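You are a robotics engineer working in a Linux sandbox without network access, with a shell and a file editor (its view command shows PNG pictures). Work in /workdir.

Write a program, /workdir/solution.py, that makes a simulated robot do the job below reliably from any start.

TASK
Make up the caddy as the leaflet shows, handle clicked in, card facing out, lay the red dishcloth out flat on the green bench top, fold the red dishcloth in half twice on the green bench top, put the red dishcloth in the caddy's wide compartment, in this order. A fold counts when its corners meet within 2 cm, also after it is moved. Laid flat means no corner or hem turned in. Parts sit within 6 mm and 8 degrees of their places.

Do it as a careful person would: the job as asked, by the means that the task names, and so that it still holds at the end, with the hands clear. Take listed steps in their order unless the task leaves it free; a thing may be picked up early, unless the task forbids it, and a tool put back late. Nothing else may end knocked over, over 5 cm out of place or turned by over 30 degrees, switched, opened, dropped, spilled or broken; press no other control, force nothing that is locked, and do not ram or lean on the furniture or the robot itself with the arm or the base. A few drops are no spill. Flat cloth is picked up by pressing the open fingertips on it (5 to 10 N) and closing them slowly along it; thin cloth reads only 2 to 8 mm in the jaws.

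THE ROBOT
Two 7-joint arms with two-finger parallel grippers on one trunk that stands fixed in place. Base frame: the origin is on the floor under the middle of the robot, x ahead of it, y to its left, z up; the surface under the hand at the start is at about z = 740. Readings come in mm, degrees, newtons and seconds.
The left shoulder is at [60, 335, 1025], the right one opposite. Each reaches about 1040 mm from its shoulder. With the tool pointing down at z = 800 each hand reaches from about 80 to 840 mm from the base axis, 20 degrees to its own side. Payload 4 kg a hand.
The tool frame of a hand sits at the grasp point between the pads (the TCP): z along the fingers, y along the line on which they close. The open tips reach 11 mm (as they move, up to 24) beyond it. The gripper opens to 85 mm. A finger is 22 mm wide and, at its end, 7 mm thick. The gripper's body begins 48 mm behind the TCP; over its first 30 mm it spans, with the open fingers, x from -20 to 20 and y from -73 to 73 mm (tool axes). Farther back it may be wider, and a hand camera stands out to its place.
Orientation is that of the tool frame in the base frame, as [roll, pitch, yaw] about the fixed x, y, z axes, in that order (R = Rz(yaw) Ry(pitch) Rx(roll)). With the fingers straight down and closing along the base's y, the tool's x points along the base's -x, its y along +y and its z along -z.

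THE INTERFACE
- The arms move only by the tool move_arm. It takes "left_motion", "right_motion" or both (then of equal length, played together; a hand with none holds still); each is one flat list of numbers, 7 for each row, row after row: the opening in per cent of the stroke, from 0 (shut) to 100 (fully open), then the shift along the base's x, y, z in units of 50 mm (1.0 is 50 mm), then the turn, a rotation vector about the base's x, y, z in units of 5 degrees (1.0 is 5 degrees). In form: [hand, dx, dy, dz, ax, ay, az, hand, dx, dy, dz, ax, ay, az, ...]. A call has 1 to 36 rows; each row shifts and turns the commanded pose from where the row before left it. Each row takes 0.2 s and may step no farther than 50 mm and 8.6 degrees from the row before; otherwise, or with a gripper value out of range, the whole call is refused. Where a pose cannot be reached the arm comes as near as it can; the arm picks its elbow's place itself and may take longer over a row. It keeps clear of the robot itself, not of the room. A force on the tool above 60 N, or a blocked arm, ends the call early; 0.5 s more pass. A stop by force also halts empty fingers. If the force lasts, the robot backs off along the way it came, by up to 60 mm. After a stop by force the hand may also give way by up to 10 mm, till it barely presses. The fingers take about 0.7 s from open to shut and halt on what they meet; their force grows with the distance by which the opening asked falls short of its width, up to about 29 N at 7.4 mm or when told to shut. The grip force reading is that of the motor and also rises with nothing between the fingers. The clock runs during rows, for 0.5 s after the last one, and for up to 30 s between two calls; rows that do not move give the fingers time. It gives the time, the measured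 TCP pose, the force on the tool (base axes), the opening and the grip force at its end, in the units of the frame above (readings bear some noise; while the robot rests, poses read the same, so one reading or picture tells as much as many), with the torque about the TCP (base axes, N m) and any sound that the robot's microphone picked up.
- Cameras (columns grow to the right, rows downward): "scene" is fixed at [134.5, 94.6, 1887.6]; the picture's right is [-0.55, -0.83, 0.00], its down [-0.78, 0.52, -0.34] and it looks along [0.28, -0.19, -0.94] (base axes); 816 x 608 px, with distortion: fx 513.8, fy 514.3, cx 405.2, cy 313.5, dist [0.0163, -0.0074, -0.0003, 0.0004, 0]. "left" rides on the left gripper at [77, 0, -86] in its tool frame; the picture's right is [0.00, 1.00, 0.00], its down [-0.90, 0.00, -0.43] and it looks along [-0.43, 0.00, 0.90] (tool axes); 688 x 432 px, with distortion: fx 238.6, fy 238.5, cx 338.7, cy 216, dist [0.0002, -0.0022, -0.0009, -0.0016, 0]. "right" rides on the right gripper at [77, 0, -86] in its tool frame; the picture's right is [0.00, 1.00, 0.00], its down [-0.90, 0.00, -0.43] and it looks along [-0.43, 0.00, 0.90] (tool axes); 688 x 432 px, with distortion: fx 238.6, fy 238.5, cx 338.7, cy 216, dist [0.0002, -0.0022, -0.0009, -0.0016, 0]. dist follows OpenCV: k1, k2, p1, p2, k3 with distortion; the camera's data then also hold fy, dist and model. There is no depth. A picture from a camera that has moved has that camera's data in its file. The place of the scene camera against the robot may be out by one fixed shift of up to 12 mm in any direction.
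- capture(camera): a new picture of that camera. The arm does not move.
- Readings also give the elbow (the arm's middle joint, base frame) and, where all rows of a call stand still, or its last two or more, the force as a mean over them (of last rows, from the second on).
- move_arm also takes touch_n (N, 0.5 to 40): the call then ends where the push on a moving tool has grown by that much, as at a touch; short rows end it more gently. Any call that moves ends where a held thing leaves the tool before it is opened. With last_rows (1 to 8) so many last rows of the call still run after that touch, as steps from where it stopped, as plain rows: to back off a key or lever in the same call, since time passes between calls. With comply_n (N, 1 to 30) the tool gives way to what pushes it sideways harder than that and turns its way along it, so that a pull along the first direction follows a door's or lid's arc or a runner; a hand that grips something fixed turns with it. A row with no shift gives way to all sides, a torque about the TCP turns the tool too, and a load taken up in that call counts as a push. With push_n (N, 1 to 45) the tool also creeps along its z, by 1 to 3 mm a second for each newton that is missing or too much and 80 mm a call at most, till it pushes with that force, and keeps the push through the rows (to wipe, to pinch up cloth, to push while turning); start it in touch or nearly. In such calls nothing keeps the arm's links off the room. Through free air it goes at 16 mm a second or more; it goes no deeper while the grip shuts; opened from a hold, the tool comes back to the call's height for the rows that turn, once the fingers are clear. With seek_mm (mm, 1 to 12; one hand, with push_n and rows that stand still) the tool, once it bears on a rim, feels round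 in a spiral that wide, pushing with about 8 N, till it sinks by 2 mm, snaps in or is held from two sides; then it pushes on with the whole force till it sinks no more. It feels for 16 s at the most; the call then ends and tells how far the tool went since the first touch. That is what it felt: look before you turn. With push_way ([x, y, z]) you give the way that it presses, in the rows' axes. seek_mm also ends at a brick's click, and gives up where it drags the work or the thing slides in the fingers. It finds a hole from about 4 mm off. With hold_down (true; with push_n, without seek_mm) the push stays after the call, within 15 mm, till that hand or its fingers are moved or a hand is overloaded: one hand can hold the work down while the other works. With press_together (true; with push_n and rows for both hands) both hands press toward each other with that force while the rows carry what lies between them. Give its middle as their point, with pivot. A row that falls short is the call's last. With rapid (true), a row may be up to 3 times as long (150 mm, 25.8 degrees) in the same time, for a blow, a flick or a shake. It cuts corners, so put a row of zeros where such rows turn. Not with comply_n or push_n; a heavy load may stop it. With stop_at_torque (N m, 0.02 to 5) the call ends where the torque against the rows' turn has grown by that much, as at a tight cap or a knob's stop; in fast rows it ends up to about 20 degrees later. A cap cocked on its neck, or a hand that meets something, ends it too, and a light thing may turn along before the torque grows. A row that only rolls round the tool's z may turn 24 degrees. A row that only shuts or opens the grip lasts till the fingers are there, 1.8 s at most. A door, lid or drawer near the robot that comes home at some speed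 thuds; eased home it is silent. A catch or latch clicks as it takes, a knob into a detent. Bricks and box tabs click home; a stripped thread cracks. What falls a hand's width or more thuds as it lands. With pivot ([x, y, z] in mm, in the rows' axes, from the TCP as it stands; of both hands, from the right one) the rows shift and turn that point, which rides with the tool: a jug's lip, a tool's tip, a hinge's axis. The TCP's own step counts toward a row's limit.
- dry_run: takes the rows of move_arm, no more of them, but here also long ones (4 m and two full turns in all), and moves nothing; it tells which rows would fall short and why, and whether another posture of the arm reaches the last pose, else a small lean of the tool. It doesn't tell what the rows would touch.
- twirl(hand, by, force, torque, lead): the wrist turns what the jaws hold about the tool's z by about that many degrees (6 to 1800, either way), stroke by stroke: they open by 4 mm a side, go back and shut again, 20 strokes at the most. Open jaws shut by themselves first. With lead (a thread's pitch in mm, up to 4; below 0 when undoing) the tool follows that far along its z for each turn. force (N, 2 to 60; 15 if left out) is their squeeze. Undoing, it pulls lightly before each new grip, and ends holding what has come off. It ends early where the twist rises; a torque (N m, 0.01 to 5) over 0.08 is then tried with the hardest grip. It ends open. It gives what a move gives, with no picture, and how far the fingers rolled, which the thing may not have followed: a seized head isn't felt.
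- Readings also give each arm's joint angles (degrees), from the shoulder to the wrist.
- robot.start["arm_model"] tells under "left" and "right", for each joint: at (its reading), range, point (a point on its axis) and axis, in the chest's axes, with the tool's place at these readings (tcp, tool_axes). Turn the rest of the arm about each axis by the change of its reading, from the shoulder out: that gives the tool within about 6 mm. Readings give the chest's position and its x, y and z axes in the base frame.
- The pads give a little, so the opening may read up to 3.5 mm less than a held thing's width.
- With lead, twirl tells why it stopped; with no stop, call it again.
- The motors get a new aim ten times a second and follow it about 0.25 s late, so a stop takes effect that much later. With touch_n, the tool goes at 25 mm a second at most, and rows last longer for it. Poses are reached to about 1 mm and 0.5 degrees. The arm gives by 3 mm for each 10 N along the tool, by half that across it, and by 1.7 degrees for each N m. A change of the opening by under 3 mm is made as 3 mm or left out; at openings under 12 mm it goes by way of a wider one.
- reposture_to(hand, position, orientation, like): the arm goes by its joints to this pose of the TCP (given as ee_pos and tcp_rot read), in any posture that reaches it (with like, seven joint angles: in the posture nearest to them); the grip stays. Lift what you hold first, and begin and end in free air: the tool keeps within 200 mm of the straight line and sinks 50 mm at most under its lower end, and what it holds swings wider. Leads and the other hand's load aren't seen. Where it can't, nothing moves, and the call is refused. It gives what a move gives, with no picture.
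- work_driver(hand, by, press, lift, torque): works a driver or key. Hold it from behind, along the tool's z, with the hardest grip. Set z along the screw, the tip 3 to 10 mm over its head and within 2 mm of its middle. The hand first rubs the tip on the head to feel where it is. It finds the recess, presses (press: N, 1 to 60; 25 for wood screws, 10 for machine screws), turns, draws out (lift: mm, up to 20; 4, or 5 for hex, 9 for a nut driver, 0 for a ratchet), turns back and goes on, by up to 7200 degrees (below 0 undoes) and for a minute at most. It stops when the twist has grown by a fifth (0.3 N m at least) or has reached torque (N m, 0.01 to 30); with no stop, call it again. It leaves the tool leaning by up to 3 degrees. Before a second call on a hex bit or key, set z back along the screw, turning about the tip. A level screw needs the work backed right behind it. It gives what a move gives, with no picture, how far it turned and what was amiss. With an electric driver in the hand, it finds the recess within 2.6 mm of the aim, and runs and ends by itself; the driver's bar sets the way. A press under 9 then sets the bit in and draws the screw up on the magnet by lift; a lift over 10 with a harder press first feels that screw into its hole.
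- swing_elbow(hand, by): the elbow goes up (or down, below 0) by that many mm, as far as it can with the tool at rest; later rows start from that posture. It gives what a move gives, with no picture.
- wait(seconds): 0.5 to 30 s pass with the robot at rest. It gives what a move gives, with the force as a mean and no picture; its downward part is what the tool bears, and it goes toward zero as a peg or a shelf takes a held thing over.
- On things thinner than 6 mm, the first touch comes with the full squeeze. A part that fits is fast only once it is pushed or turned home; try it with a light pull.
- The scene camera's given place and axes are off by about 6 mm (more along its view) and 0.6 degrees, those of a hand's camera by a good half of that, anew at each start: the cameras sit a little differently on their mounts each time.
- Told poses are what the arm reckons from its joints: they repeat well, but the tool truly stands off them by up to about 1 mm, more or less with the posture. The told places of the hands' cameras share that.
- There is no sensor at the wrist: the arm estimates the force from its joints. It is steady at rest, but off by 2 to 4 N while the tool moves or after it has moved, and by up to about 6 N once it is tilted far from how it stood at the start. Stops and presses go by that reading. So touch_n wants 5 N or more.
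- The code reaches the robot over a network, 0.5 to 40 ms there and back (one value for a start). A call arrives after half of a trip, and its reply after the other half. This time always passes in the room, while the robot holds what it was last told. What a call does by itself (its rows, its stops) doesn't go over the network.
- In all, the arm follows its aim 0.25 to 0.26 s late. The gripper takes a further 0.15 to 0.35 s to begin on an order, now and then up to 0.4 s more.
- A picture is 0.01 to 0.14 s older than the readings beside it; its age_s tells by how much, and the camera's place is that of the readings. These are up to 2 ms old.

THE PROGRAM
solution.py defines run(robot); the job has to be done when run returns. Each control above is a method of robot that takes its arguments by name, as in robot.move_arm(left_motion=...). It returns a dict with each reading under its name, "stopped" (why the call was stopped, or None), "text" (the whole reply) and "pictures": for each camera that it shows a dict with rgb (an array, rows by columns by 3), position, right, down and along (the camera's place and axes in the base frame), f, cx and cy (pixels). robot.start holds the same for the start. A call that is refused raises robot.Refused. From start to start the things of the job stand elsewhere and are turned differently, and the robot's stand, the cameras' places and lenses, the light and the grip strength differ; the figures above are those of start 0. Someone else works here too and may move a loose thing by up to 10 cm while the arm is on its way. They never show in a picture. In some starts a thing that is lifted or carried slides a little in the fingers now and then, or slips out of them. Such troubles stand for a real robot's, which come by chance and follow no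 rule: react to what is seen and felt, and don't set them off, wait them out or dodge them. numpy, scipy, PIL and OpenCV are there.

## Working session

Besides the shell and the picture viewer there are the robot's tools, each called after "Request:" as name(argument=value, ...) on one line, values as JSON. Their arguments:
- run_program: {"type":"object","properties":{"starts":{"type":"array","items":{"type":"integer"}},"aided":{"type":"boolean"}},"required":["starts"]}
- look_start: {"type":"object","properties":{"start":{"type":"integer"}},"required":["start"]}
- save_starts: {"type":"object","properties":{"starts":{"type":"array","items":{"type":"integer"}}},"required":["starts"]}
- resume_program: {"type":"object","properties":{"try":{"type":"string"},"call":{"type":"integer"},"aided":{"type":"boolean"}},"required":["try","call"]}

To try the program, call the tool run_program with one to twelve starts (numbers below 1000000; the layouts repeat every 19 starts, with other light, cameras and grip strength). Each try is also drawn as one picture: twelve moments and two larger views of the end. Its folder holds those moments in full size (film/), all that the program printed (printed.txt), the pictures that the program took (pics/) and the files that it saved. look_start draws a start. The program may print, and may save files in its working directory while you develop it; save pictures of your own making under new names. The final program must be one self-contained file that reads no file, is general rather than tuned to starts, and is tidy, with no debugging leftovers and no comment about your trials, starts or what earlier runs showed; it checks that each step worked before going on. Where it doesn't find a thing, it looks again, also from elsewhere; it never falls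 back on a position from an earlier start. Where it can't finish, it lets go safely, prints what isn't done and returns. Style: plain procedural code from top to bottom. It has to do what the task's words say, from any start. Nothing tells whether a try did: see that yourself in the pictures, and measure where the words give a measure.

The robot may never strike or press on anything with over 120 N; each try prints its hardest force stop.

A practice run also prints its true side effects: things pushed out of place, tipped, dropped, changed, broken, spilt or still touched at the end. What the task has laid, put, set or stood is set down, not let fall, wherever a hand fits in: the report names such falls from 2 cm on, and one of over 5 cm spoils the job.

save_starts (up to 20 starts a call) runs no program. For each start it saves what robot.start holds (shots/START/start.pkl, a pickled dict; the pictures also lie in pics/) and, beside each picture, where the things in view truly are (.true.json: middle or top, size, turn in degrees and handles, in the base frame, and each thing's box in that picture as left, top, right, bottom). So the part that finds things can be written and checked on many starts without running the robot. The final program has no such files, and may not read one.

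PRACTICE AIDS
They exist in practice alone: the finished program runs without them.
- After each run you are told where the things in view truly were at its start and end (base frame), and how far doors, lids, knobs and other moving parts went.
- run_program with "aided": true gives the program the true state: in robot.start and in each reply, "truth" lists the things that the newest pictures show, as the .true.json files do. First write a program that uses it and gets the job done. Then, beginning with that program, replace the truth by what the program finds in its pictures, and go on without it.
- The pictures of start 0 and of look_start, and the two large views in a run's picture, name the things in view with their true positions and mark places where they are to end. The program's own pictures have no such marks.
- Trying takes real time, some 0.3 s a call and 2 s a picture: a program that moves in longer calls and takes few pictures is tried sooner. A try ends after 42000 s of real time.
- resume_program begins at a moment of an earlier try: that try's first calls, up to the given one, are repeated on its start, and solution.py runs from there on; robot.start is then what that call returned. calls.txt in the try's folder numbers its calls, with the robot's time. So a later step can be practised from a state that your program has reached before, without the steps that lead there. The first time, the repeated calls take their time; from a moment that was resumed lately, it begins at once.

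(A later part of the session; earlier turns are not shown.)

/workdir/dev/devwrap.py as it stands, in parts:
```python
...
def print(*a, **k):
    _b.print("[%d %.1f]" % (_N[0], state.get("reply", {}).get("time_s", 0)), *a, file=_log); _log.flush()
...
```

```bash
cd /workdir; sed -n '/^def own_corners/,/^def tip_of/p' src/f_see_cloth.py; sed -n '/^def hems_of/,/^def pinch_by_hem/p' src/f_see_cloth.py; python - <<'E'
import re,glob,numpy as np
rows=[]
for f in sorted(glob.glob('runs/04[34]*/log.txt')+glob.glob('runs/056*/log.txt')+glob.glob('runs/07[58]*/log.txt')):
    L=open(f).read().splitlines()
    for i,l in enumerate(L[:-1]):
        if l.endswith('FLAT'):
            oc=np.array([[float(v) for v in t.split(',')] for t in L[i+1].split('cloth ')[1].split(' d ')[0].split()])
            see=[x for x in L[max(0,i-6):i] if 'see:' in x][-1]
            fl={}
            for k,d,w in re.findall(r"(\d):(\d+)/f(\d+)",see):
                if int(d)<30: fl[int(k)]=min(int(w),fl.get(int(k),99))
            for k in range(4): rows.append((oc[k,2],fl.get(k,-1),oc[k,0]<oc[:,0].mean()))
R=np.array(rows)
for near in (1,0):
  print('near' if near else 'far')
  for lo,hi in ((0,3),(4,6),(7,9),(10,13),(14,30)):
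    s=R[(R[:,0]>=lo)&(R[:,0]<=hi)&(R[:,2]==near),1].astype(int); print('  z',lo,hi,'n',len(s),'flaw counts',np.bincount(s[s>=0],minlength=14))
E
grep -h -E "STOP|SETBACK|Setting|Beginning|hem |see:|trail|turn over|unfold" runs/078_start106/log.txt runs/078_start109/log.txt | cut -c1-150
```

```text
def own_corners(cloth, quad):
    """The corners of a check at which the cloth ends on two sides, just as the weave's pattern does."""
    beyond = np.arange(0.5, 24)
    ends = []
    for k in range(4):
        a, b = quad[k - 1], quad[k]
        outward = unit(a + b - quad[k - 2] - quad[k - 3])
        cover = read_at(cloth, "mask", np.linspace(a, b, 12)[1:-1, None] + beyond[:, None] * outward)
        ends.append(min(((cover != (beyond < hem + 1)).sum(1).mean(), hem) for hem in (1.0, STRIPE)))
    corners = []
    for k in range(4):
        (miss_a, hem_a), (miss_b, hem_b) = ends[k], ends[(k + 1) % 4]
        edges = [quad[k - 1] - quad[k], quad[(k + 1) % 4] - quad[k]]
        ways = [unit(edge) for edge in edges]
        flaw = miss_a + miss_b + 12 * abs(ways[0] @ ways[1]) + sum(abs(np.linalg.norm(e) - CHECK) for e in edges) / 2
        if max(miss_a, miss_b) < 5:
            corners.append({"tip": quad[k] - hem_b * ways[0] - hem_a * ways[1], "ways": ways, "flaw": flaw,
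                            "inward": unit(ways[0] + ways[1]), "pale": [hem_a == STRIPE, hem_b == STRIPE]})
    return corners


def tip_of(cloth, way=None):
def hems_of(cloth):
    """The long, smooth pieces of the outline that run with the weave, each with a pinch near either end."""
    points, ways, agreement = border_of(cloth)
    bend = 1 - np.sum(np.roll(ways, 14, 0) * np.roll(ways, -14, 0), 1)
    bend = gaussian_filter(bend, 3, mode="wrap")
    breaks = np.flatnonzero((bend > 0.42) & (bend > np.roll(bend, 1)) & (bend >= np.roll(bend, -1)))
    hems = []
    for first, last in zip(breaks, np.roll(breaks, -1)):
        piece = (first + np.arange((last - first - 1) % len(points) + 2)) % len(points)
        gains = np.where(np.minimum(np.arange(len(piece)), np.arange(len(piece))[::-1]) < 16, 0.2, agreement[piece] - 0.05)
        total = np.cumsum(gains)
        end = np.argmax(total - np.minimum.accumulate(total))
        piece = piece[np.argmin(total[:end + 1]):end + 1]
        if not 150 < len(piece) < 1.15 * SIDE or agreement[piece].mean() < 0.25:
            continue
        pinches = [pinch_by_hem(cloth, points[piece[::sign]], sign) for sign in (1, -1)]
        if None not in pinches and np.linalg.norm(pinches[0]["place"] - pinches[1]["place"]) > 112:
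            hems.append({"pinches": pinches, "into": left_of(unit(points[piece[-1]] - points[piece[0]])),
                         "length": min(len(piece) + 8, SIDE) - sum(pinch["inset"] for pinch in pinches),
                         "worth": len(piece) * (0.6 + 0.5 * agreement[piece].mean()) + 35 * sum(p["corner"] for p in pinches)})
    return hems


def pinch_by_hem(cloth, run, sign):
near
  z 0 3 n 132 flaw counts [ 0  1  4 12 15  8 22 20 13 16  8  5  6  2]
  z 4 6 n 17 flaw counts [0 0 4 2 1 2 3 2 1 1 0 1 0 0]
  z 7 9 n 6 flaw counts [0 0 1 0 0 1 2 0 1 0 0 0 1 0]
  z 10 13 n 3 flaw counts [0 0 0 1 0 1 0 0 0 0 1 0 0 0]
  z 14 30 n 10 flaw counts [0 0 0 0 1 0 2 2 0 2 0 2 1 0]
far
  z 0 3 n 128 flaw counts [ 0  0  3 24 33 31 20  8  5  0  2  0  1  1]
  z 4 6 n 17 flaw counts [0 0 0 3 2 2 5 4 1 0 0 0 0 0]
  z 7 9 n 9 flaw counts [0 0 0 1 4 0 1 0 0 1 1 0 1 0]
  z 10 13 n 11 flaw counts [0 0 0 3 3 3 0 2 0 0 0 0 0 0]
  z 14 30 n 3 flaw counts [0 0 0 0 0 1 1 0 1 0 0 0 0 0]
[73 154.5]    see: area 0.34 whole ['3:38/f6'] open 0.3
[73 154.5] hem [(array([420.3,  48.2]), False), (array([527.1, 168.2]), True)] len 260 worth 325 [1. 0.]
[91 197.5]    see: area 0.40 CUT ['2:4/f11', '0:3/f2'] open 0.38
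[93 198.9]    see: area 0.40 whole ['3:58/f30', '0:3/f2'] open 0.38
[93 198.9] trail right [422.6 -78. ] 57.982762079791144 127.49863108727983
[103 221.9]    see: area 0.53 whole ['2:1/f3'] open 0.45
[118 254.0]    see: area 0.54 whole ['2:38/f38', '2:3/f15', '3:4/f6', '1:2/f6', '0:142/f43', '0:0/f11'] open 0.52
[118 254.0] hem [(array([400.7,   2.8]), True), (array([ 529.3, -154.8]), True)] len 197 worth 228 [-1. -0.]
[135 290.3]    see: area 0.55 whole ['3:5/f6', '0:8/f16'] open 0.53
[135 290.3] hem [(array([480.6, 119.4]), False), (array([295.7, 123.4]), True)] len 184 worth 270 [1. 0.]
[152 330.4]    see: area 0.66 CUT ['0:5/f3', '3:21/f6'] open 0.62
[154 331.7]    see: area 0.66 whole ['0:5/f3', '3:22/f6'] open 0.62
[154 331.7] trail left [314.8 106.3] 267.4491362661955 216.07738931126494
[164 356.2]    see: area 0.44 whole ['3:85/f22', '1:66/f18', '2:108/f26'] open 0.37
[179 390.3]    see: area 0.48 CUT ['0:7/f9', '1:137/f25'] open 0.46
[181 391.8]    see: area 0.48 whole ['0:6/f10'] open 0.46
[181 391.8] trail right [ 556.  -172.8] 211.69315576417563 180.0
[191 414.8]    see: area 0.41 whole ['0:4/f3'] open 0.35
[206 445.8]    see: area 0.50 whole ['3:8/f11', '2:22/f34', '2:6/f21'] open 0.48
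[206 445.8] trail right [391.5  -5.5] 221.0689941198043 300.7142758150416
[216 469.4]    see: area 0.45 whole ['0:58/f12'] open 0.37
[231 503.9]    see: area 0.32 whole ['3:8/f26'] open 0.3
[231 503.9] trail right [ 529.7 -112.1] 184.7833942729374 180.0
[241 526.1]    see: area 0.42 whole [] open 0.33
[73 145.1]    see: area 0.35 whole ['3:39/f9', '1:1/f9'] open 0.32
[73 145.1] trail left [412.   24.3] 171.79125264431053 48.328118244464335
[93 185.6]    see: area 0.33 whole ['2:1/f4'] open 0.27
[93 185.6] no trail
[99 198.0]    see: area 0.33 whole ['2:2/f5'] open 0.3
[99 198.0] trail left [353.   63.9] 13.580582953060059 225.52289088664776
[109 226.9]    see: area 0.42 whole [] open 0.35
[124 258.4]    see: area 0.43 whole ['2:1/f8', '3:2/f5'] open 0.42
[124 258.4] hem [(array([529.9, 137.3]), True), (array([436.8, -47.1]), False)] len 213 worth 216 [-1. -0.]
[141 295.7]    see: area 0.52 whole ['3:4/f8'] open 0.51
[141 295.7] hem [(array([ 287.6, -128.7]), True), (array([ 468.6, -110.1]), False)] len 186 worth 277 [1. 0.]
[158 335.7]    see: area 0.65 whole ['1:90/f22', '3:4/f5', '2:2/f9'] open 0.63
[158 335.7] hem [(array([299. , -76.6]), True), (array([558.5, -64.4]), True)] len 260 worth 384 [1. 0.]
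[175 376.3]    see: area 0.98 CUT ['0:4/f3', '1:13/f31', '2:3/f4'] open 0.96
[177 377.6]    see: area 0.98 whole ['0:3/f4', '1:13/f31', '2:3/f4'] open 0.96
[177 377.6] hem [(array([535.5, 104.7]), False), (array([293.1, 107.8]), True)] len 260 worth 316 [1. 0.]
[195 418.4]    see: area 0.99 CUT ['0:1/f7', '1:16/f26', '2:3/f8'] open 0.95
[197 419.6]    see: area 0.99 whole ['0:1/f7', '1:18/f25', '2:5/f11'] open 0.95
[197 419.6] hem [(array([ 313.9, -133.7]), True), (array([ 566.5, -109.3]), False)] len 254 worth 320 [1. 0.]
[214 460.3]    see: area 0.97 whole ['0:1/f6', '1:16/f25', '2:4/f7'] open 0.94
[214 460.3] hem [(array([545. , 109.3]), False), (array([300.1, 112. ]), True)] len 260 worth 316 [1. 0.]
```

```bash
cd /workdir; cat src/g_cloth.py; cat dev/ed.py
```

```text
# ---------------------------------------------------------------- handling the cloth

def view_cloth(hand="left", z=1045.0):
    """The cloth as a hand sees it from above; looks again where it is not wholly in the picture."""
    set_opening(hand, 85)
    rest(other(hand))
    for rise in (0, 20, 70, 70):
        cloth = see_cloth(look(hand, [*state["cloth"], BENCH_Z], z + rise, 180), state["cloth"])
        SHOW(cloth)  #D
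        state["cloth"] = state["middle"] if cloth is None else (cloth["outline"].min(0) + cloth["outline"].max(0)) / 2
        if cloth is not None and (cloth["whole"] or rise == 70):
            return cloth
    raise Trouble("the dishcloth is not to be seen")


def slide_fingers(hands, by, drift=None, **options):
    """Opens or shuts the fingers slowly by so much; the hands drift by a level step or sway in their places."""
    count = max(1, int(min(abs(np.clip(by, -state["opening"][hand], 85)) for hand in hands) / 4))
    plan = {}
    for hand in hands:
        opening = max(0, state["opening"][hand] + by)
        sway = 0.75 * tool_axes(here(hand))[:2, 1]
        steps = [sway * (-1) ** i * (1 + (i > 0)) if drift is None else np.asarray(drift) / count for i in range(count)]
        plan[hand] = [row(hand, here(hand), shifted(here(hand), step), w)
                      for step, w in zip(steps, np.linspace(state["opening"][hand], opening, count + 1)[1:])]
        plan[hand] += [row(hand, here(hand), here(hand), opening)] * 2
        set_opening(hand, opening)
        state["holds"].pop(hand, None)
    while plan[hands[0]]:
        stopped = play(plan, **options)["stopped"] or ""
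        done = int(stopped.split()[3]) if stopped.startswith("stopped in row") and "left the tool" in stopped else count + 2
        plan = {hand: rows[done:] for hand, rows in plan.items()}


def touch_pose(hand, place, yaw, lean=(0.0, 0.0)):
    """The pose that sets both fingertips on a place; far off or close by, the tool leans across its closing line."""
    p = pose(place, BENCH_Z + TIP, yaw, lean)
    way = heading(yaw) * np.sign(heading(yaw) @ (p[:2] - SHOULDER[hand][:2]))
    for _ in range(22):
        p[4:] += way * (1 if stretch_of(hand, p) > 705 else -1 if cramped(hand, p) else 0)
    return shifted(p, -18 * tool_axes(p)[:2, 2])


def is_clear(place, along):
    """Whether open fingers that close along a way at a place stand clear of the caddy and the tray."""
    reach = 14 + 30 * abs(along[1])
    return state["caddy"][1] + 135 + reach < place[1] < state["tray edge"] - reach


def approach(spots):
    """Paths that bring hands to just over their poses, from their own sides, and an idle hand out of the way."""
    paths = {}
    for hand in HANDS:
        up = within_reach(hand, at_height(here(hand), max(here(hand)[2], 930)))
        if hand in spots:
            p = spots[hand]
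            aside = shifted(at_height(p, 950), 110 * SIDE_OF[hand] * LEFTWARD)
            paths[hand] = [up, within_reach(hand, aside), within_reach(hand, at_height(p, 870)), shifted(p, dz=24)]
        elif hand not in state["holds"]:
            paths[hand] = [up] + [rest_pose(hand)] * 3
    return paths


def press_on(spots, press):
    """Sets the open fingertips down on the cloth and presses; fingers that splay under that are set down anew."""
    for less in (0, 1, 2):
        move_both({h: [shifted(p, dz=4 - (state["opening"][h] - 42) / 4)] for h, p in spots.items()}, speed=25, touch_n=10)
        play({h: [row(h, here(h), here(h))] * 3 for h in spots}, push_n=press - less)
        if less == 2 or all(width(h) < state["opening"][h] + 3 for h in spots):
            return
        print("splayed", [width(h) for h in spots])  #D
        move_both({h: [shifted(p, dz=6)] for h, p in spots.items()}, speed=50)


def come_over(spots, opening):
    state["opening"].update(dict.fromkeys(spots, opening))
    if any(cramped(h, p) for h, p in spots.items()) or not can_follow(approach(spots)):
        raise Setback("the arms do not reach that part of the dishcloth")
    move_both(approach(spots))


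def lift_pinched(hands):
    """Lifts the shut fingers a little; gives those hands that hold the cloth."""
    print("pinch", [(h, here(h), width(h)) for h in hands]); TC()  #D
    move_both({h: [shifted(here(h), dz=22)] for h in hands}, speed=60)
    print("   lifted", [width(h) for h in hands])  #D
    holding = [hand for hand in hands if width(hand) > 1.6]
    state["holds"].update(dict.fromkeys(holding, 0.5))
    return holding


def pinch(spots, opening=42.0, press=7.0, drift=None):
    """Pinches the cloth up from the bench; a hand that misses tries again, wider and harder."""
    come_over(spots, opening)
    for extra in (0, 1, 2):
        if extra:
            grip(list(spots), opening + 6 * extra)
        press_on(spots, press + extra)
        slide_fingers(list(spots), SHUT, drift, push_n=press + extra)
        holding = lift_pinched(list(spots))
        spots = {hand: p for hand, p in spots.items() if hand not in holding}
        if not spots:
            return
    raise Slipped("the fingers get no hold of the dishcloth")


def pinch_doubled(spots, way, offset):
    """Rolls both layers of doubled cloth up between wide open fingers that are centred on the weave by sight.

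    At the near, right hand the lower layer lies offset along a way, and that hand stands partly towards it.
    """
    aims = {"left": 0, "right": np.clip(0.75 * offset, -3.5, 3.5)}
    come_over(spots, 70)
    for _ in range(2):
        move_both({hand: [shifted(p, dz=12)] for hand, p in spots.items()}, speed=50)
        misses = {hand: off_centre(take(hand), here(hand), width(hand), way) + aims[hand] for hand in HANDS}
        print("centre", [(here(h), width(h), misses[h]) for h in spots], offset)  #D
        spots = {hand: shifted(p, way * np.clip(misses[hand] + (here(hand) - p)[:2] @ way, -4, 4)) for hand, p in spots.items()}
    move_both({hand: [shifted(p, dz=12)] for hand, p in spots.items()}, speed=50)
    press_on(spots, 4)
    slide_fingers(HANDS, SHUT, push_n=6)
    if len(lift_pinched(HANDS)) < 2:
        raise Slipped("the fingers get no hold of the doubled dishcloth")


def smooth_corner(tip, outward, top):
    """Strokes out to a corner with shut fingers just over the cloth's top and presses it, so that no curl stands up there."""
    place = tip - 13 * outward
    end = at_height(touch_pose("right", place, nearest_yaw("right", place, angle_of(outward) + 90)), top + TIP + 3)
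    end[:2] = place - TIP * tool_axes(end)[:2, 2]
    start = shifted(end, -32 * outward, 5)
    set_opening("right", 0)
    go_to("right", shifted(start, dz=25))
    move("right", start, end, speed=50)
    move("right", shifted(end, dz=-10), speed=25, touch_n=8)
    play({"right": [row("right", here("right"), here("right"))] * 4}, push_n=8)
    print("smoothed", here("right"), force("right"))  #D
    move("right", shifted(here("right"), dz=30), speed=80)


def release(hands, opening=32.0):
    """Opens the fingers just over the bench so that the pinched lip falls forward, and draws them out from under it."""
    opening_paths, leaving_paths = {}, {}
    for hand in hands:
        set_opening(hand, opening)
        state["holds"].pop(hand, None)
        slope = max(0, -tool_axes(here(hand))[0, 2])
        opening_paths[hand] = [shifted(here(hand), d * AHEAD, d - 2 + 2 * d * slope) for d in (2, 4, 6)]
        clear = shifted(opening_paths[hand][-1], (5 + 45 * slope) * AHEAD, 50 * (1 - slope))
        leaving_paths[hand] = [within_reach(hand, clear), within_reach(hand, pose(clear, 930, clear[3], clear[4:] * [0, 1]))]
    move_both(opening_paths, speed=18)
    move_both(leaving_paths, speed=150)


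def spread(way):
    """Undoes both pinches on the bench: the rear fingers hold the cloth while the front ones draw the ridge flat."""
    play({h: [row(h, here(h), here(h))] * 7 for h in HANDS}, push_n=8)
    slide_fingers(HANDS, 50, 25 * way, push_n=9)
    move_both({h: [shifted(here(h), 18 * way)] for h in HANDS}, speed=30, push_n=6)
    move_both({h: [shifted(here(h), dz=100)] for h in HANDS}, speed=150)


def put_cloth_down():
    """Lowers whatever the hands still hold of the cloth onto the free part of the bench, and lets go."""
    holding = [hand for hand in HANDS if hand in state["holds"]]
    state["holds"].clear()
    for hand in HANDS:
        if hand not in holding:
            set_opening(hand, 60)
            withdraw(hand)
    if holding:
        middle = np.mean([here(hand)[:2] for hand in holding], 0)
        shift = state["middle"] + [50, 0] - middle
        over = {h: at_height(shifted(here(h), shift), max(here(h)[2], 900)) for h in holding}
        with suppress(Setback):
            move_both({h: [within_reach(h, p), within_reach(h, at_height(p, 790))] for h, p in over.items()})
            release(holding, 50)
        state["cloth"] = state["middle"]
    for hand in holding:
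        set_opening(hand, 60)
        withdraw(hand)


# ---------------------------------------------------------------- carrying the cloth in both hands

def toe_in(span, yaws):
    """How far the fingers of two hands lean together when close; most where a camera lies between them."""
    return 0 if span >= 180 else 5 if span >= 150 or yaws["left"] - yaws["right"] > 90 else max(11, (148 - span) / 3.5)


def abreast(middle, span, z, yaws, lean=0.0, line=LEFTWARD):
    """Poses of both hands a span apart along a line, with their fingers leaning ahead."""
    return {hand: within_reach(hand, pose(middle + side * span / 2 * line, z, yaws[hand],
                                          lean * AHEAD - side * toe_in(span, yaws) * line))
            for hand, side in SIDE_OF.items()}


def as_paths(stations):
    return {hand: [station[hand] for station in stations] for hand in HANDS}


def hand_span():
    return np.linalg.norm((here("left") - here("right"))[:2])


def lane():
    """How far to the left the cloth is laid down."""
    return np.clip(0, state["middle"][1] - 70, state["middle"][1] + 70)


def lifting(holds, yaws, top):
    """The stations on which two hands lift the cloth and turn to stand abreast over the middle of the lane."""
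    middle, line = (holds["left"] + holds["right"])[:2] / 2, (holds["left"] - holds["right"])[:2]
    return [abreast(middle + share * ([state["middle"][0], lane()] - middle), np.linalg.norm(line), 860 + share * (top - 860),
                    {hand: holds[hand][3] + share * (yaws[hand] - holds[hand][3]) for hand in HANDS},
                    line=heading(angle_of(line) + share * wrap(90 - angle_of(line))))
            for share in np.linspace(0, 1, 4)]


def laying(path, span, yaws):
    """The stations along a path, each of whose points is a way behind the front edge, y, a height and a lean."""
    return [abreast(np.array([state["front"] + x, y]), span, z, yaws, lean) for x, y, z, lean in path]


def drawing_in(length, y, end, lean=-45.0):
    """The path on which doubled cloth is drawn in over the bench's front edge, so that no hem lands on its tip.

    The fingers point back along the cloth, since a bend at their tips shifts the layers against each other.
    """
    low = BENCH_Z + 15 + TIP * heading(lean)[0]
    return [(-32, y, 795 + length, 0), (-30, y, 722 + length, -8), (32, y, 688 + length, 0.8 * lean),
            (145, y, low + 7, lean), (end, y, low, lean)]


def spreading_out(way, top, end=272):
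    """The path on which cloth is laid down by its hem; going ahead, it is drawn in over the bench's front edge."""
    if way[0] > 0:
        path = (-32, top, 0), (-32, 955, 0), (70, 872, 5), (200, 810, 15), (end - 10, 803, 20), (end, 790, 20), (end, 767, 0)
    else:
        path = (355, 1008, 0), (295, 975, 0), (98, 805, -20), (88, 790, -20), (88, 767, 0)
    return [(x, lane(), z, lean) for x, z, lean in path]


def plan_carry(places, turns, path, lean=0.0):
    """The poses at which to pinch two places and the yaws at which to lay them down along a path, if the arms can."""
    line = places["left"] - places["right"]
    span = np.linalg.norm(line)
    for left_yaw, right_yaw in ((270, 90), (270, 270), (90, 90), (90, 270))[:3 + (span > 225)]:
        yaws, spots = {"left": left_yaw, "right": right_yaw}, {}
        for hand, side in SIDE_OF.items():
            wanted, easy = yaws[hand] + turns[hand], easy_yaw(hand, places[hand])
            yaw = np.clip(wanted, easy - 158, easy + 158)
            toe = side * toe_in(span, yaws) * unit(line)
            p = touch_pose(hand, places[hand], yaw, lean * left_of(-unit(line)) - toe)
            if abs(yaw - wanted) < 15 and not cramped(hand, p):
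                spots[hand] = p
        if len(spots) == 2:
            coming, going = approach(spots), as_paths(lifting(spots, yaws, path[0][2]) + laying(path, span, yaws))
            if can_follow({hand: coming[hand] + going[hand] for hand in HANDS}):
                return spots, yaws
    return None


def plan_across(right, left, insets, path, lean=0.0):
    """The plan for carrying the cloth by a line across it, pinched so far in from the line's ends."""
    along = unit(left - right)
    places = {"right": right + insets[0] * along, "left": left - insets[1] * along}
    return plan_carry(places, dict.fromkeys(HANDS, wrap(angle_of(along) - 90)), path, lean)


def carry(yaws, path, longest=0.0):
    """Lets the cloth hang from both hands, draws it taut up to a longest span, and lays it down along a path."""
    top = path[0][2]
    move_both(as_paths(lifting({hand: here(hand) for hand in HANDS}, yaws, top)), speed=180)
    span = longest or hand_span() - 2
    if longest > hand_span() + 12:
        taut = abreast(np.array([state["middle"][0], lane()]), longest, top, yaws)
        if move_both(as_paths([taut]), speed=25, touch_n=7)["stopped"]:
            span = hand_span() - 8
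        print("stretch", longest, hand_span(), force("left"), force("right"))  #D
    stations = laying(path, span, yaws)
    move_both(as_paths(stations[:1]), speed=180)
    print("hangs", [(here(h), width(h)) for h in HANDS]); TC()  #D
    move_both(as_paths(stations[1:]), speed=140)
    print("laid", [(here(h), width(h)) for h in HANDS]); TC()  #D


# ---------------------------------------------------------------- laying the cloth out

def lay_by_hem(cloth, last_way):
    """Takes the best hem, other than the one held last, near both its ends and lays the cloth out; gives the way."""
    choices = [(hem["worth"] + 25 * way[0] - 10 * (hem["into"] @ way) + 60 * min(0, hem["into"] @ last_way), hem, way)
               for hem in hems_of(cloth) for way in (AHEAD, -AHEAD)
               if hem["into"] @ way < 0.45 and all(is_clear(p["place"], p["into"]) for p in hem["pinches"])]
    for worth, hem, way in sorted(choices, key=lambda choice: -choice[0]):
        print("hem", [(p["place"], p["corner"]) for p in hem["pinches"]], "len %d worth %d" % (hem["length"], worth), way)  #D
        pinches = dict(zip(HANDS, hem["pinches"][::-int(way[0])]))
        path = spreading_out(way, 1020 if hem["length"] > SIDE - 45 else 1080)
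        plan = plan_carry({hand: pinches[hand]["place"] for hand in HANDS},
                          {hand: wrap(angle_of(pinches[hand]["into"]) - angle_of(-way)) for hand in HANDS}, path)
        if plan:
            pinch(plan[0])
            carry(plan[1], path, hem["length"] + 2)
            spread(way)
            return way
    return None


def trail(cloth, place, along, opening):
    """Lets the cloth hang by a place and draws it to one side, so that its lowest corner trails; gives the hand."""
    hand = "left" if place[1] > 0 else "right"
    way = SIDE_OF[hand] * LEFTWARD
    turn = angle_of(-way) - angle_of(tip_of(cloth, place - cloth["middle"])["inward"])
    start, end = state["middle"] - 160 * way, state["middle"] + 215 * way
    yaw, last = min(((y, y + turn + k) for y in angle_of(along) + 90 + np.arange(-540, 541, 180) for k in (-360, 0, 360)),
                    key=lambda yaws: abs(yaws[1] - yaws[0]) + abs(yaws[1] - 180 - 90 * SIDE_OF[hand]) / 2 + 100 * sum(
                        twist_of(hand, pose(xy, 0, y)) for xy, y in ((place, yaws[0]), (start, yaws[1]), (end, yaws[1]))))
    print("trail", hand, place, yaw, last)  #D
    pinch({hand: touch_pose(hand, place, yaw)}, opening)
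    travel(hand, shifted(here(hand), dz=200), pose(start, 1165, last))
    TC()  #D
    travel(hand, pose(state["middle"] + 80 * way, 960, last), pose(end, 860, last), speed=180)
    return hand


def open_out(cloth, place, along, opening=42.0):
    """Trails the cloth from one hand, takes it near its tail with the other, and lays it down stretched between them.

    Where the tail is too short for that, the cloth is left lying with its tail drawn out.
    """
    hand = trail(cloth, place, along, opening)
    free, way = other(hand), SIDE_OF[hand] * LEFTWARD
    set_opening(free, 85)
    tail = state["middle"] - 60 * way
    cloth = see_cloth(look(free, [*tail, BENCH_Z], 970, 180), tail)
    SHOW(cloth)  #D
    if cloth is None:
        raise Slipped("the dishcloth is not where it was drawn to")
    held = here(hand)[:3] + TIP * tool_axes(here(hand))[:, 2]
    beside = [c for c in cloth["corners"] if 235 < np.linalg.norm(held - [*c["tip"], BENCH_Z]) < SIDE and free_hem(cloth, c)[0] > 60]
    if beside:
        place, along = place_by_corner(cloth, beside[0])
    else:
        place, along = place_by_tail(cloth, tip_of(cloth, -way)["tip"])
    if np.linalg.norm(place - held[:2]) < 170 or not is_clear(place, along):
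        print("no trail")  #D
        travel(hand, at_height(shifted(here(hand), -20 * way), 790))
        return release([hand], 50)
    print("second", len(beside), place, along, np.linalg.norm(held - [*place, BENCH_Z]))  #D
    pinch({free: touch_pose(free, place, nearest_yaw(free, place, angle_of(along) + 90, near=180 + 90 * SIDE_OF[free]))})
    turn = wrap(90 - angle_of(here("left") - here("right")))
    yaws = {h: np.clip(here(h)[3] + turn, 180 - 55 * side - 150, 180 - 55 * side + 150) for h, side in SIDE_OF.items()}
    carry(yaws, spreading_out(AHEAD, 1100, 295), min(np.linalg.norm(held - [*place, BENCH_Z]) + 10, 320))
    release(HANDS, 50)


def turn_over(cloth):
    """Lays the cloth on its other face, with a deep flap on top that falls open when it is next lifted."""
    middle, way, size = rectangle_of(cloth, AHEAD)
    line = middle - (size[0] / 2 - 95) * way
    ticks = section(cloth, line, left_of(way))[0]
    path = drawing_in(170, lane(), 260)
    plan = plan_across(line + ticks[0] * left_of(way), line + ticks[-1] * left_of(way), (16, 16), path)
    if plan:
        print("turn over")  #D
        pinch(plan[0])
        carry(plan[1], path)
        release(HANDS)


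def clear_places(cloth):
    """The places by the cloth's corners that a hand is free to pinch, or else one on the side towards the free bench."""
    places = [place_by_corner(cloth, corner) for corner in cloth["corners"] + [tip_of(cloth)]]
    return [p for p in places if is_clear(*p)] or [place_by_corner(cloth, tip_of(cloth, state["middle"] - cloth["middle"]))]


def lay_out_flat(rounds):
    """Works on the cloth until it is seen to lie flat; gives that view. A narrow pinch takes one layer of several."""
    way, best, stale = np.zeros(2), 0.0, 0
    for _ in rounds:
        cloth = view_cloth()
        if lies_flat(cloth):
            return cloth
        share = cloth["area"] / SIDE ** 2
        best, stale = (share, 0) if share > best + 0.03 else (best, stale + 1)
        try:
            if is_pack(cloth) and stale % 3 < 2 and is_clear(*place_on_top(cloth)):
                print("unfold")  #D
                way = AHEAD
                open_out(cloth, *place_on_top(cloth), opening=34)
            elif stale > 2 and share > 0.85:
                way, best = AHEAD, 0.0
                turn_over(cloth)
            else:
                way = None if stale > 2 else lay_by_hem(cloth, way)
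                if way is None:
                    way, best = AHEAD, 0.0 if stale > 2 else best
                    places = clear_places(cloth)
                    open_out(cloth, *places[stale % len(places)])
            state["cloth"] = np.array([state["middle"][0] + 10, lane()])
        except Setback as setback:
            print(f"Setting the dishcloth down, as {setback}.")
            way = np.zeros(2)
            put_cloth_down()
    raise Trouble("the dishcloth does not come to lie flat")


# ---------------------------------------------------------------- folding and stowing

def check_folded(cloth, breadth, leeway):
    """Makes sure that the cloth is a rectangle of half its length and this breadth, with no layer jutting out."""
    size = rectangle_of(cloth, AHEAD)[2]
    print("FOLDED", size, "%.2f" % (cloth["area"] / (SIDE / 2 * breadth)), "jut %.1f" % jut_of(cloth)); TC()  #D
    gap = max(jut_of(cloth), size[0] - SIDE / 2 - 3, size[1] - breadth - 7)
    if gap > leeway or cloth["area"] < 0.43 * SIDE * breadth:
        raise Setback(f"its corners do not meet: it measures {size[0]:.0f} by {size[1]:.0f} mm and a layer juts {gap:.0f} mm")
    return cloth


def plan_fold(line, insets, path):
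    plan = plan_across(*line, insets, path)
    if not plan:
        raise Setback("the arms do not reach the dishcloth's middle line")
    return plan


def fold(yaws, path):
    """Lays cloth that is held by its middle line down in half, with the fold ahead; gives the view of it."""
    carry(yaws, path)
    release(HANDS)
    state["cloth"] = np.array([state["front"] + path[-1][0] - 60, path[-1][1]])
    return view_cloth(z=1000)


def fold_first(cloth):
    path = drawing_in(117, lane(), max(195, 480 - state["front"]))
    spots, yaws = plan_fold(fold_line(cloth, AHEAD), (16, 16), path)
    pinch(spots)
    return check_folded(fold(yaws, path), SIDE, 18)


def fold_second(cloth, leeway):
    line, path = fold_line(cloth, -LEFTWARD), drawing_in(105, 40, max(180, 440 - state["front"]), -32)
    spots, yaws = plan_fold(line, (27, 14), path)
    pinch_doubled(spots, *layer_offset(cloth, *line))
    cloth = fold(yaws, path)
    if MORE:  #D
        with suppress(Setback): check_folded(cloth, SIDE / 2, leeway)  #D
        leeway = 30  #D
    corner, ways = open_corner(check_folded(cloth, SIDE / 2, leeway))
    rest("left")
    smooth_corner(corner, -unit(ways.sum(0)), BENCH_Z + 7)
    if MORE: check_folded(view_cloth("right", 1000), SIDE / 2, 17)  #D
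    return cloth


def stow(cloth):
    """Draws the caddy up to the folded cloth, takes the cloth by its fold and draws it in over the caddy's rim.

    The near fingers stay on the flat of the cloth while the far ones push all its layers up against them.
    """
    bring_caddy(np.array([state["front"] + 165, cloth["outline"][:, 1].min() - 200, -180]), BY_POCKET, state["caddy"][:2])
    cloth = check_folded(view_cloth(z=1000), SIDE / 2, 18)
    middle, way, _ = rectangle_of(cloth, AHEAD)
    lip = middle + (section(cloth, middle, way)[0][-1] - 20) * way
    ticks = section(cloth, lip - 20 * way, left_of(way))[0]
    x, y = on(state["caddy"], (155, 0)) - [state["front"], 0]
    path = [(x - 35, lane(), 925, 0), (x - 35, y, 925, 0), (x - 35, y, 868, 0), (x + 15, y, 832, 0), (x + 65, y, 787, 0), (x + 132, y, 778, 0)]
    plan = plan_across(lip + ticks[0] * left_of(way), lip + ticks[-1] * left_of(way), (20, 20), path, -5)
    if not plan:
        raise Setback("the arms do not reach the dishcloth's fold")
    pinch(plan[0], opening=72, press=6, drift=-35 * way)
    carry(plan[1], path)
    release(HANDS)
    state["cloth"] = on(state["caddy"], (60, 0))
    cloth = check_folded(view_cloth("right", 980), SIDE / 2, 17)
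    if np.abs(cloth["outline"] - on(state["caddy"], (50, 0))).max() > 112:
        raise Setback("the dishcloth does not lie within the wide compartment")


def clear_caddy():
    """Takes the cloth out of the caddy, if it lies there, and stands the caddy aside."""
    cloth = view_cloth("right")
    middle = on(state["caddy"], (60, 0))
    places = np.argwhere(cv2.erode(cloth["mask"], disc(25)))[:, ::-1] + cloth["origin"]
    distances = np.linalg.norm(places - middle, axis=1)
    if np.any(distances < 55):
        pinch({"right": shifted(touch_pose("right", places[distances.argmin()], 180), dz=10)}, 36)
        travel("right", at_height(here("right"), 1170))
        put_cloth_down()
    park_caddy()


def fold_and_stow_cloth():
    """Lays the cloth out, folds it twice and stows it; where a step goes wrong, begins anew with laying it out."""
    stowing, rounds = False, iter(range(ROUNDS))
    for attempt in range(ATTEMPTS):
        try:
            if stowing:
                clear_caddy()
            stowing = False
            state["step"] = 1
            cloth = lay_out_flat(rounds)
            print("FLAT"); TC()  #D
            state["step"] = 2
            cloth = fold_second(fold_first(cloth), min(11 + attempt, 15))
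            state["step"], stowing = 3, True
            return stow(cloth)
        except Setback as setback:
            print(f"Beginning anew with the dishcloth, as {setback}.")
            put_cloth_down()
    raise Trouble("the dishcloth does not stay folded")


# ---------------------------------------------------------------- the job

def let_go_safely():
    """Sets down whatever is held and takes the hands clear, as far as the arms allow."""
    try:
        if state["step"] == 0 and "left" in state["holds"]:
            set_back(*state["taken"])
        put_cloth_down()
    except (Trouble, state["robot"].Refused):
        grip(HANDS, 85)


def run(robot):
    state.clear()
    state.update(robot=robot, step=0, holds={}, mount={hand: np.zeros(6) for hand in HANDS},
                 opening={hand: 85.0 for hand in HANDS})
    note(robot.start)
    try:
        make_up_caddy()
        fold_and_stow_cloth()
        print("Done: the caddy is made up and the folded dishcloth lies in its wide compartment.")
    except (Trouble, robot.Refused) as trouble:
        let_go_safely()
        print(f"Stopped, as {trouble}. Not done: {'; '.join(STEPS[state['step']:])}.")
def sub(f, a, b):
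    s=open(f).read(); assert s.count(a)==1, (f,a,s.count(a)); open(f,'w').write(s.replace(a,b))
def cut(f, a, b, new):
    s=open(f).read(); i=s.index(a); j=s.index(b,i) if b else len(s); open(f,'w').write(s[:i]+new+s[j:])
A,B,C,D,E,F,G=['/workdir/src/'+n+'.py' for n in 'a_head b_motion c_camera d_see_parts e_assembly f_see_cloth g_cloth'.split()]
```

```bash
cd /workdir; cat src/a_head.py; cat dev/build.py; wc -l src/*.py
```

```text
from contextlib import suppress

import cv2
import numpy as np
from scipy.ndimage import gaussian_filter
from scipy.optimize import least_squares
from scipy.spatial.transform import Rotation

HANDS = ("left", "right")
SHOULDER = {"left": np.array([60.0, 335.0, 1025.0]), "right": np.array([60.0, -335.0, 1025.0])}
SIDE_OF = {"left": 1, "right": -1}
EASY_JOINTS = [0, 22, 0, 86, 0, 72, 0]
CAMERA_IN_TOOL = np.array([77.0, 0.0, -86.0])
SIGHT_IN_TOOL = np.array([-0.15, 0.0, 1.0])
FINGER_ROW = 245
BENCH_Z = 740.0
TRAY_Z = 746.0
CADDY_Z = 744.0
CLEAR_Z = 885.0
AHEAD, LEFTWARD = np.eye(2)
TIP = 24.0
SHUT = -85.0
SIDE = 290.0
STRIPE = 11.0
CHECK = SIDE / 6 - STRIPE
ROUNDS = 12
ATTEMPTS = 3
STEPS = ("making up the caddy", "laying the dishcloth out flat", "folding it twice", "putting it in the caddy")

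COLOURS = {"teal": (-1.15, 0.5, 0.5), "white": (0, 0, 1), "pale": (-0.6, 0, 1.3), "wood": (1, 0, -1.5), "green": (-0.8, 1, -0.2)}
HOLE_X = -6.3
HOLES = {"brush": (64, 23.2), "tub": (0, 25.4), "bottle": (-64, 22.4)}

# The parts in the leaflet's order: place on the tray (from the insert), place in the caddy (foot above its floor),
# fingertips on the part, turn and lean of the tool against the part, width in the jaws, depth of the seat.
PARTS = {
    "insert": dict(tray=(0, 0, 0), home=(-109, 0, 0), tips=(29, 0, 33), turn=180, lean=15, width=50, depth=36),
    "handle": dict(tray=(65, 0, 0), home=(-58.4, 0, 0), tips=(0, 0, 104), turn=270, lean=0, width=6, depth=36),
    "brush": dict(tray=(-100, -72, -90), home=(HOLE_X, 64, 0), tips=(0, 0, 60), turn=180, lean=0, width=31, depth=30),
    "tub": dict(tray=(-100, 0, -90), home=(HOLE_X, 0, 0), tips=(0, 0, 72), turn=180, lean=0, width=47, depth=30),
    "bottle": dict(tray=(-100, 72, -90), home=(HOLE_X, -64, 0), tips=(0, 0, 109), turn=180, lean=0, width=24, depth=30),
    "card": dict(tray=(-168, 50, -90), home=(50, -108.3, 8), tips=(0, 0, 40), turn=180, lean=0, width=1, depth=28),
    "pad": dict(tray=(-168, -62, -90), home=(50, 120, 8), tips=(0, 0, 36), turn=270, lean=0, width=62, depth=24),
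}
# How each thing is looked at: the point aimed at, the tool's turn against the thing, and the tool's height.
VIEWS = {"caddy": ((0, 15), 270, 995), "insert": ((-60, 0), 180, 960), "handle": ((55, 0), 180, 960),
         "brush": ((-40, 0), 180, 930), "tub": ((-35, 0), 180, 930), "bottle": ((-30, 0), 180, 940),
         "card": ((0, 70), 180, 930), "pad": ((0, 0), 270, 900), "fallen pad": ((0, 0), 270, 900)}
# Where the caddy is held to slide it, empty and made up: the point, the tool's height, the width in the jaws.
BY_CHANNEL = ((-58.4, 0), 780, 15)
BY_POCKET = ((50, 121), 768, 72)

state = {}
MORE = False  #D


class Trouble(Exception):
    """A step that cannot be completed."""


class Setback(Trouble):
    """A step that went wrong and may be begun anew."""


class Slipped(Setback):
    """A held thing has left the fingers."""
import sys, glob, re
src = ''.join(open(f).read() for f in sorted(glob.glob('/workdir/src/*.py')))
if len(sys.argv) > 1:
    src = src.replace('def run(robot):', 'def real_run(robot):') + open('/workdir/dev/devwrap.py').read() + open('/workdir/dev/common.py').read() + ''.join(open(a).read() for a in sys.argv[1:])
else:
    src = re.sub(r'(?m)^.*  #D\n', '', src)
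compile(src, 'solution.py', 'exec')
open('/workdir/solution.py', 'w').write(src)
   66 src/a_head.py
  249 src/b_motion.py
   54 src/c_camera.py
  226 src/d_see_parts.py
  294 src/e_assembly.py
  306 src/f_see_cloth.py
  540 src/g_cloth.py
 1735 total
```

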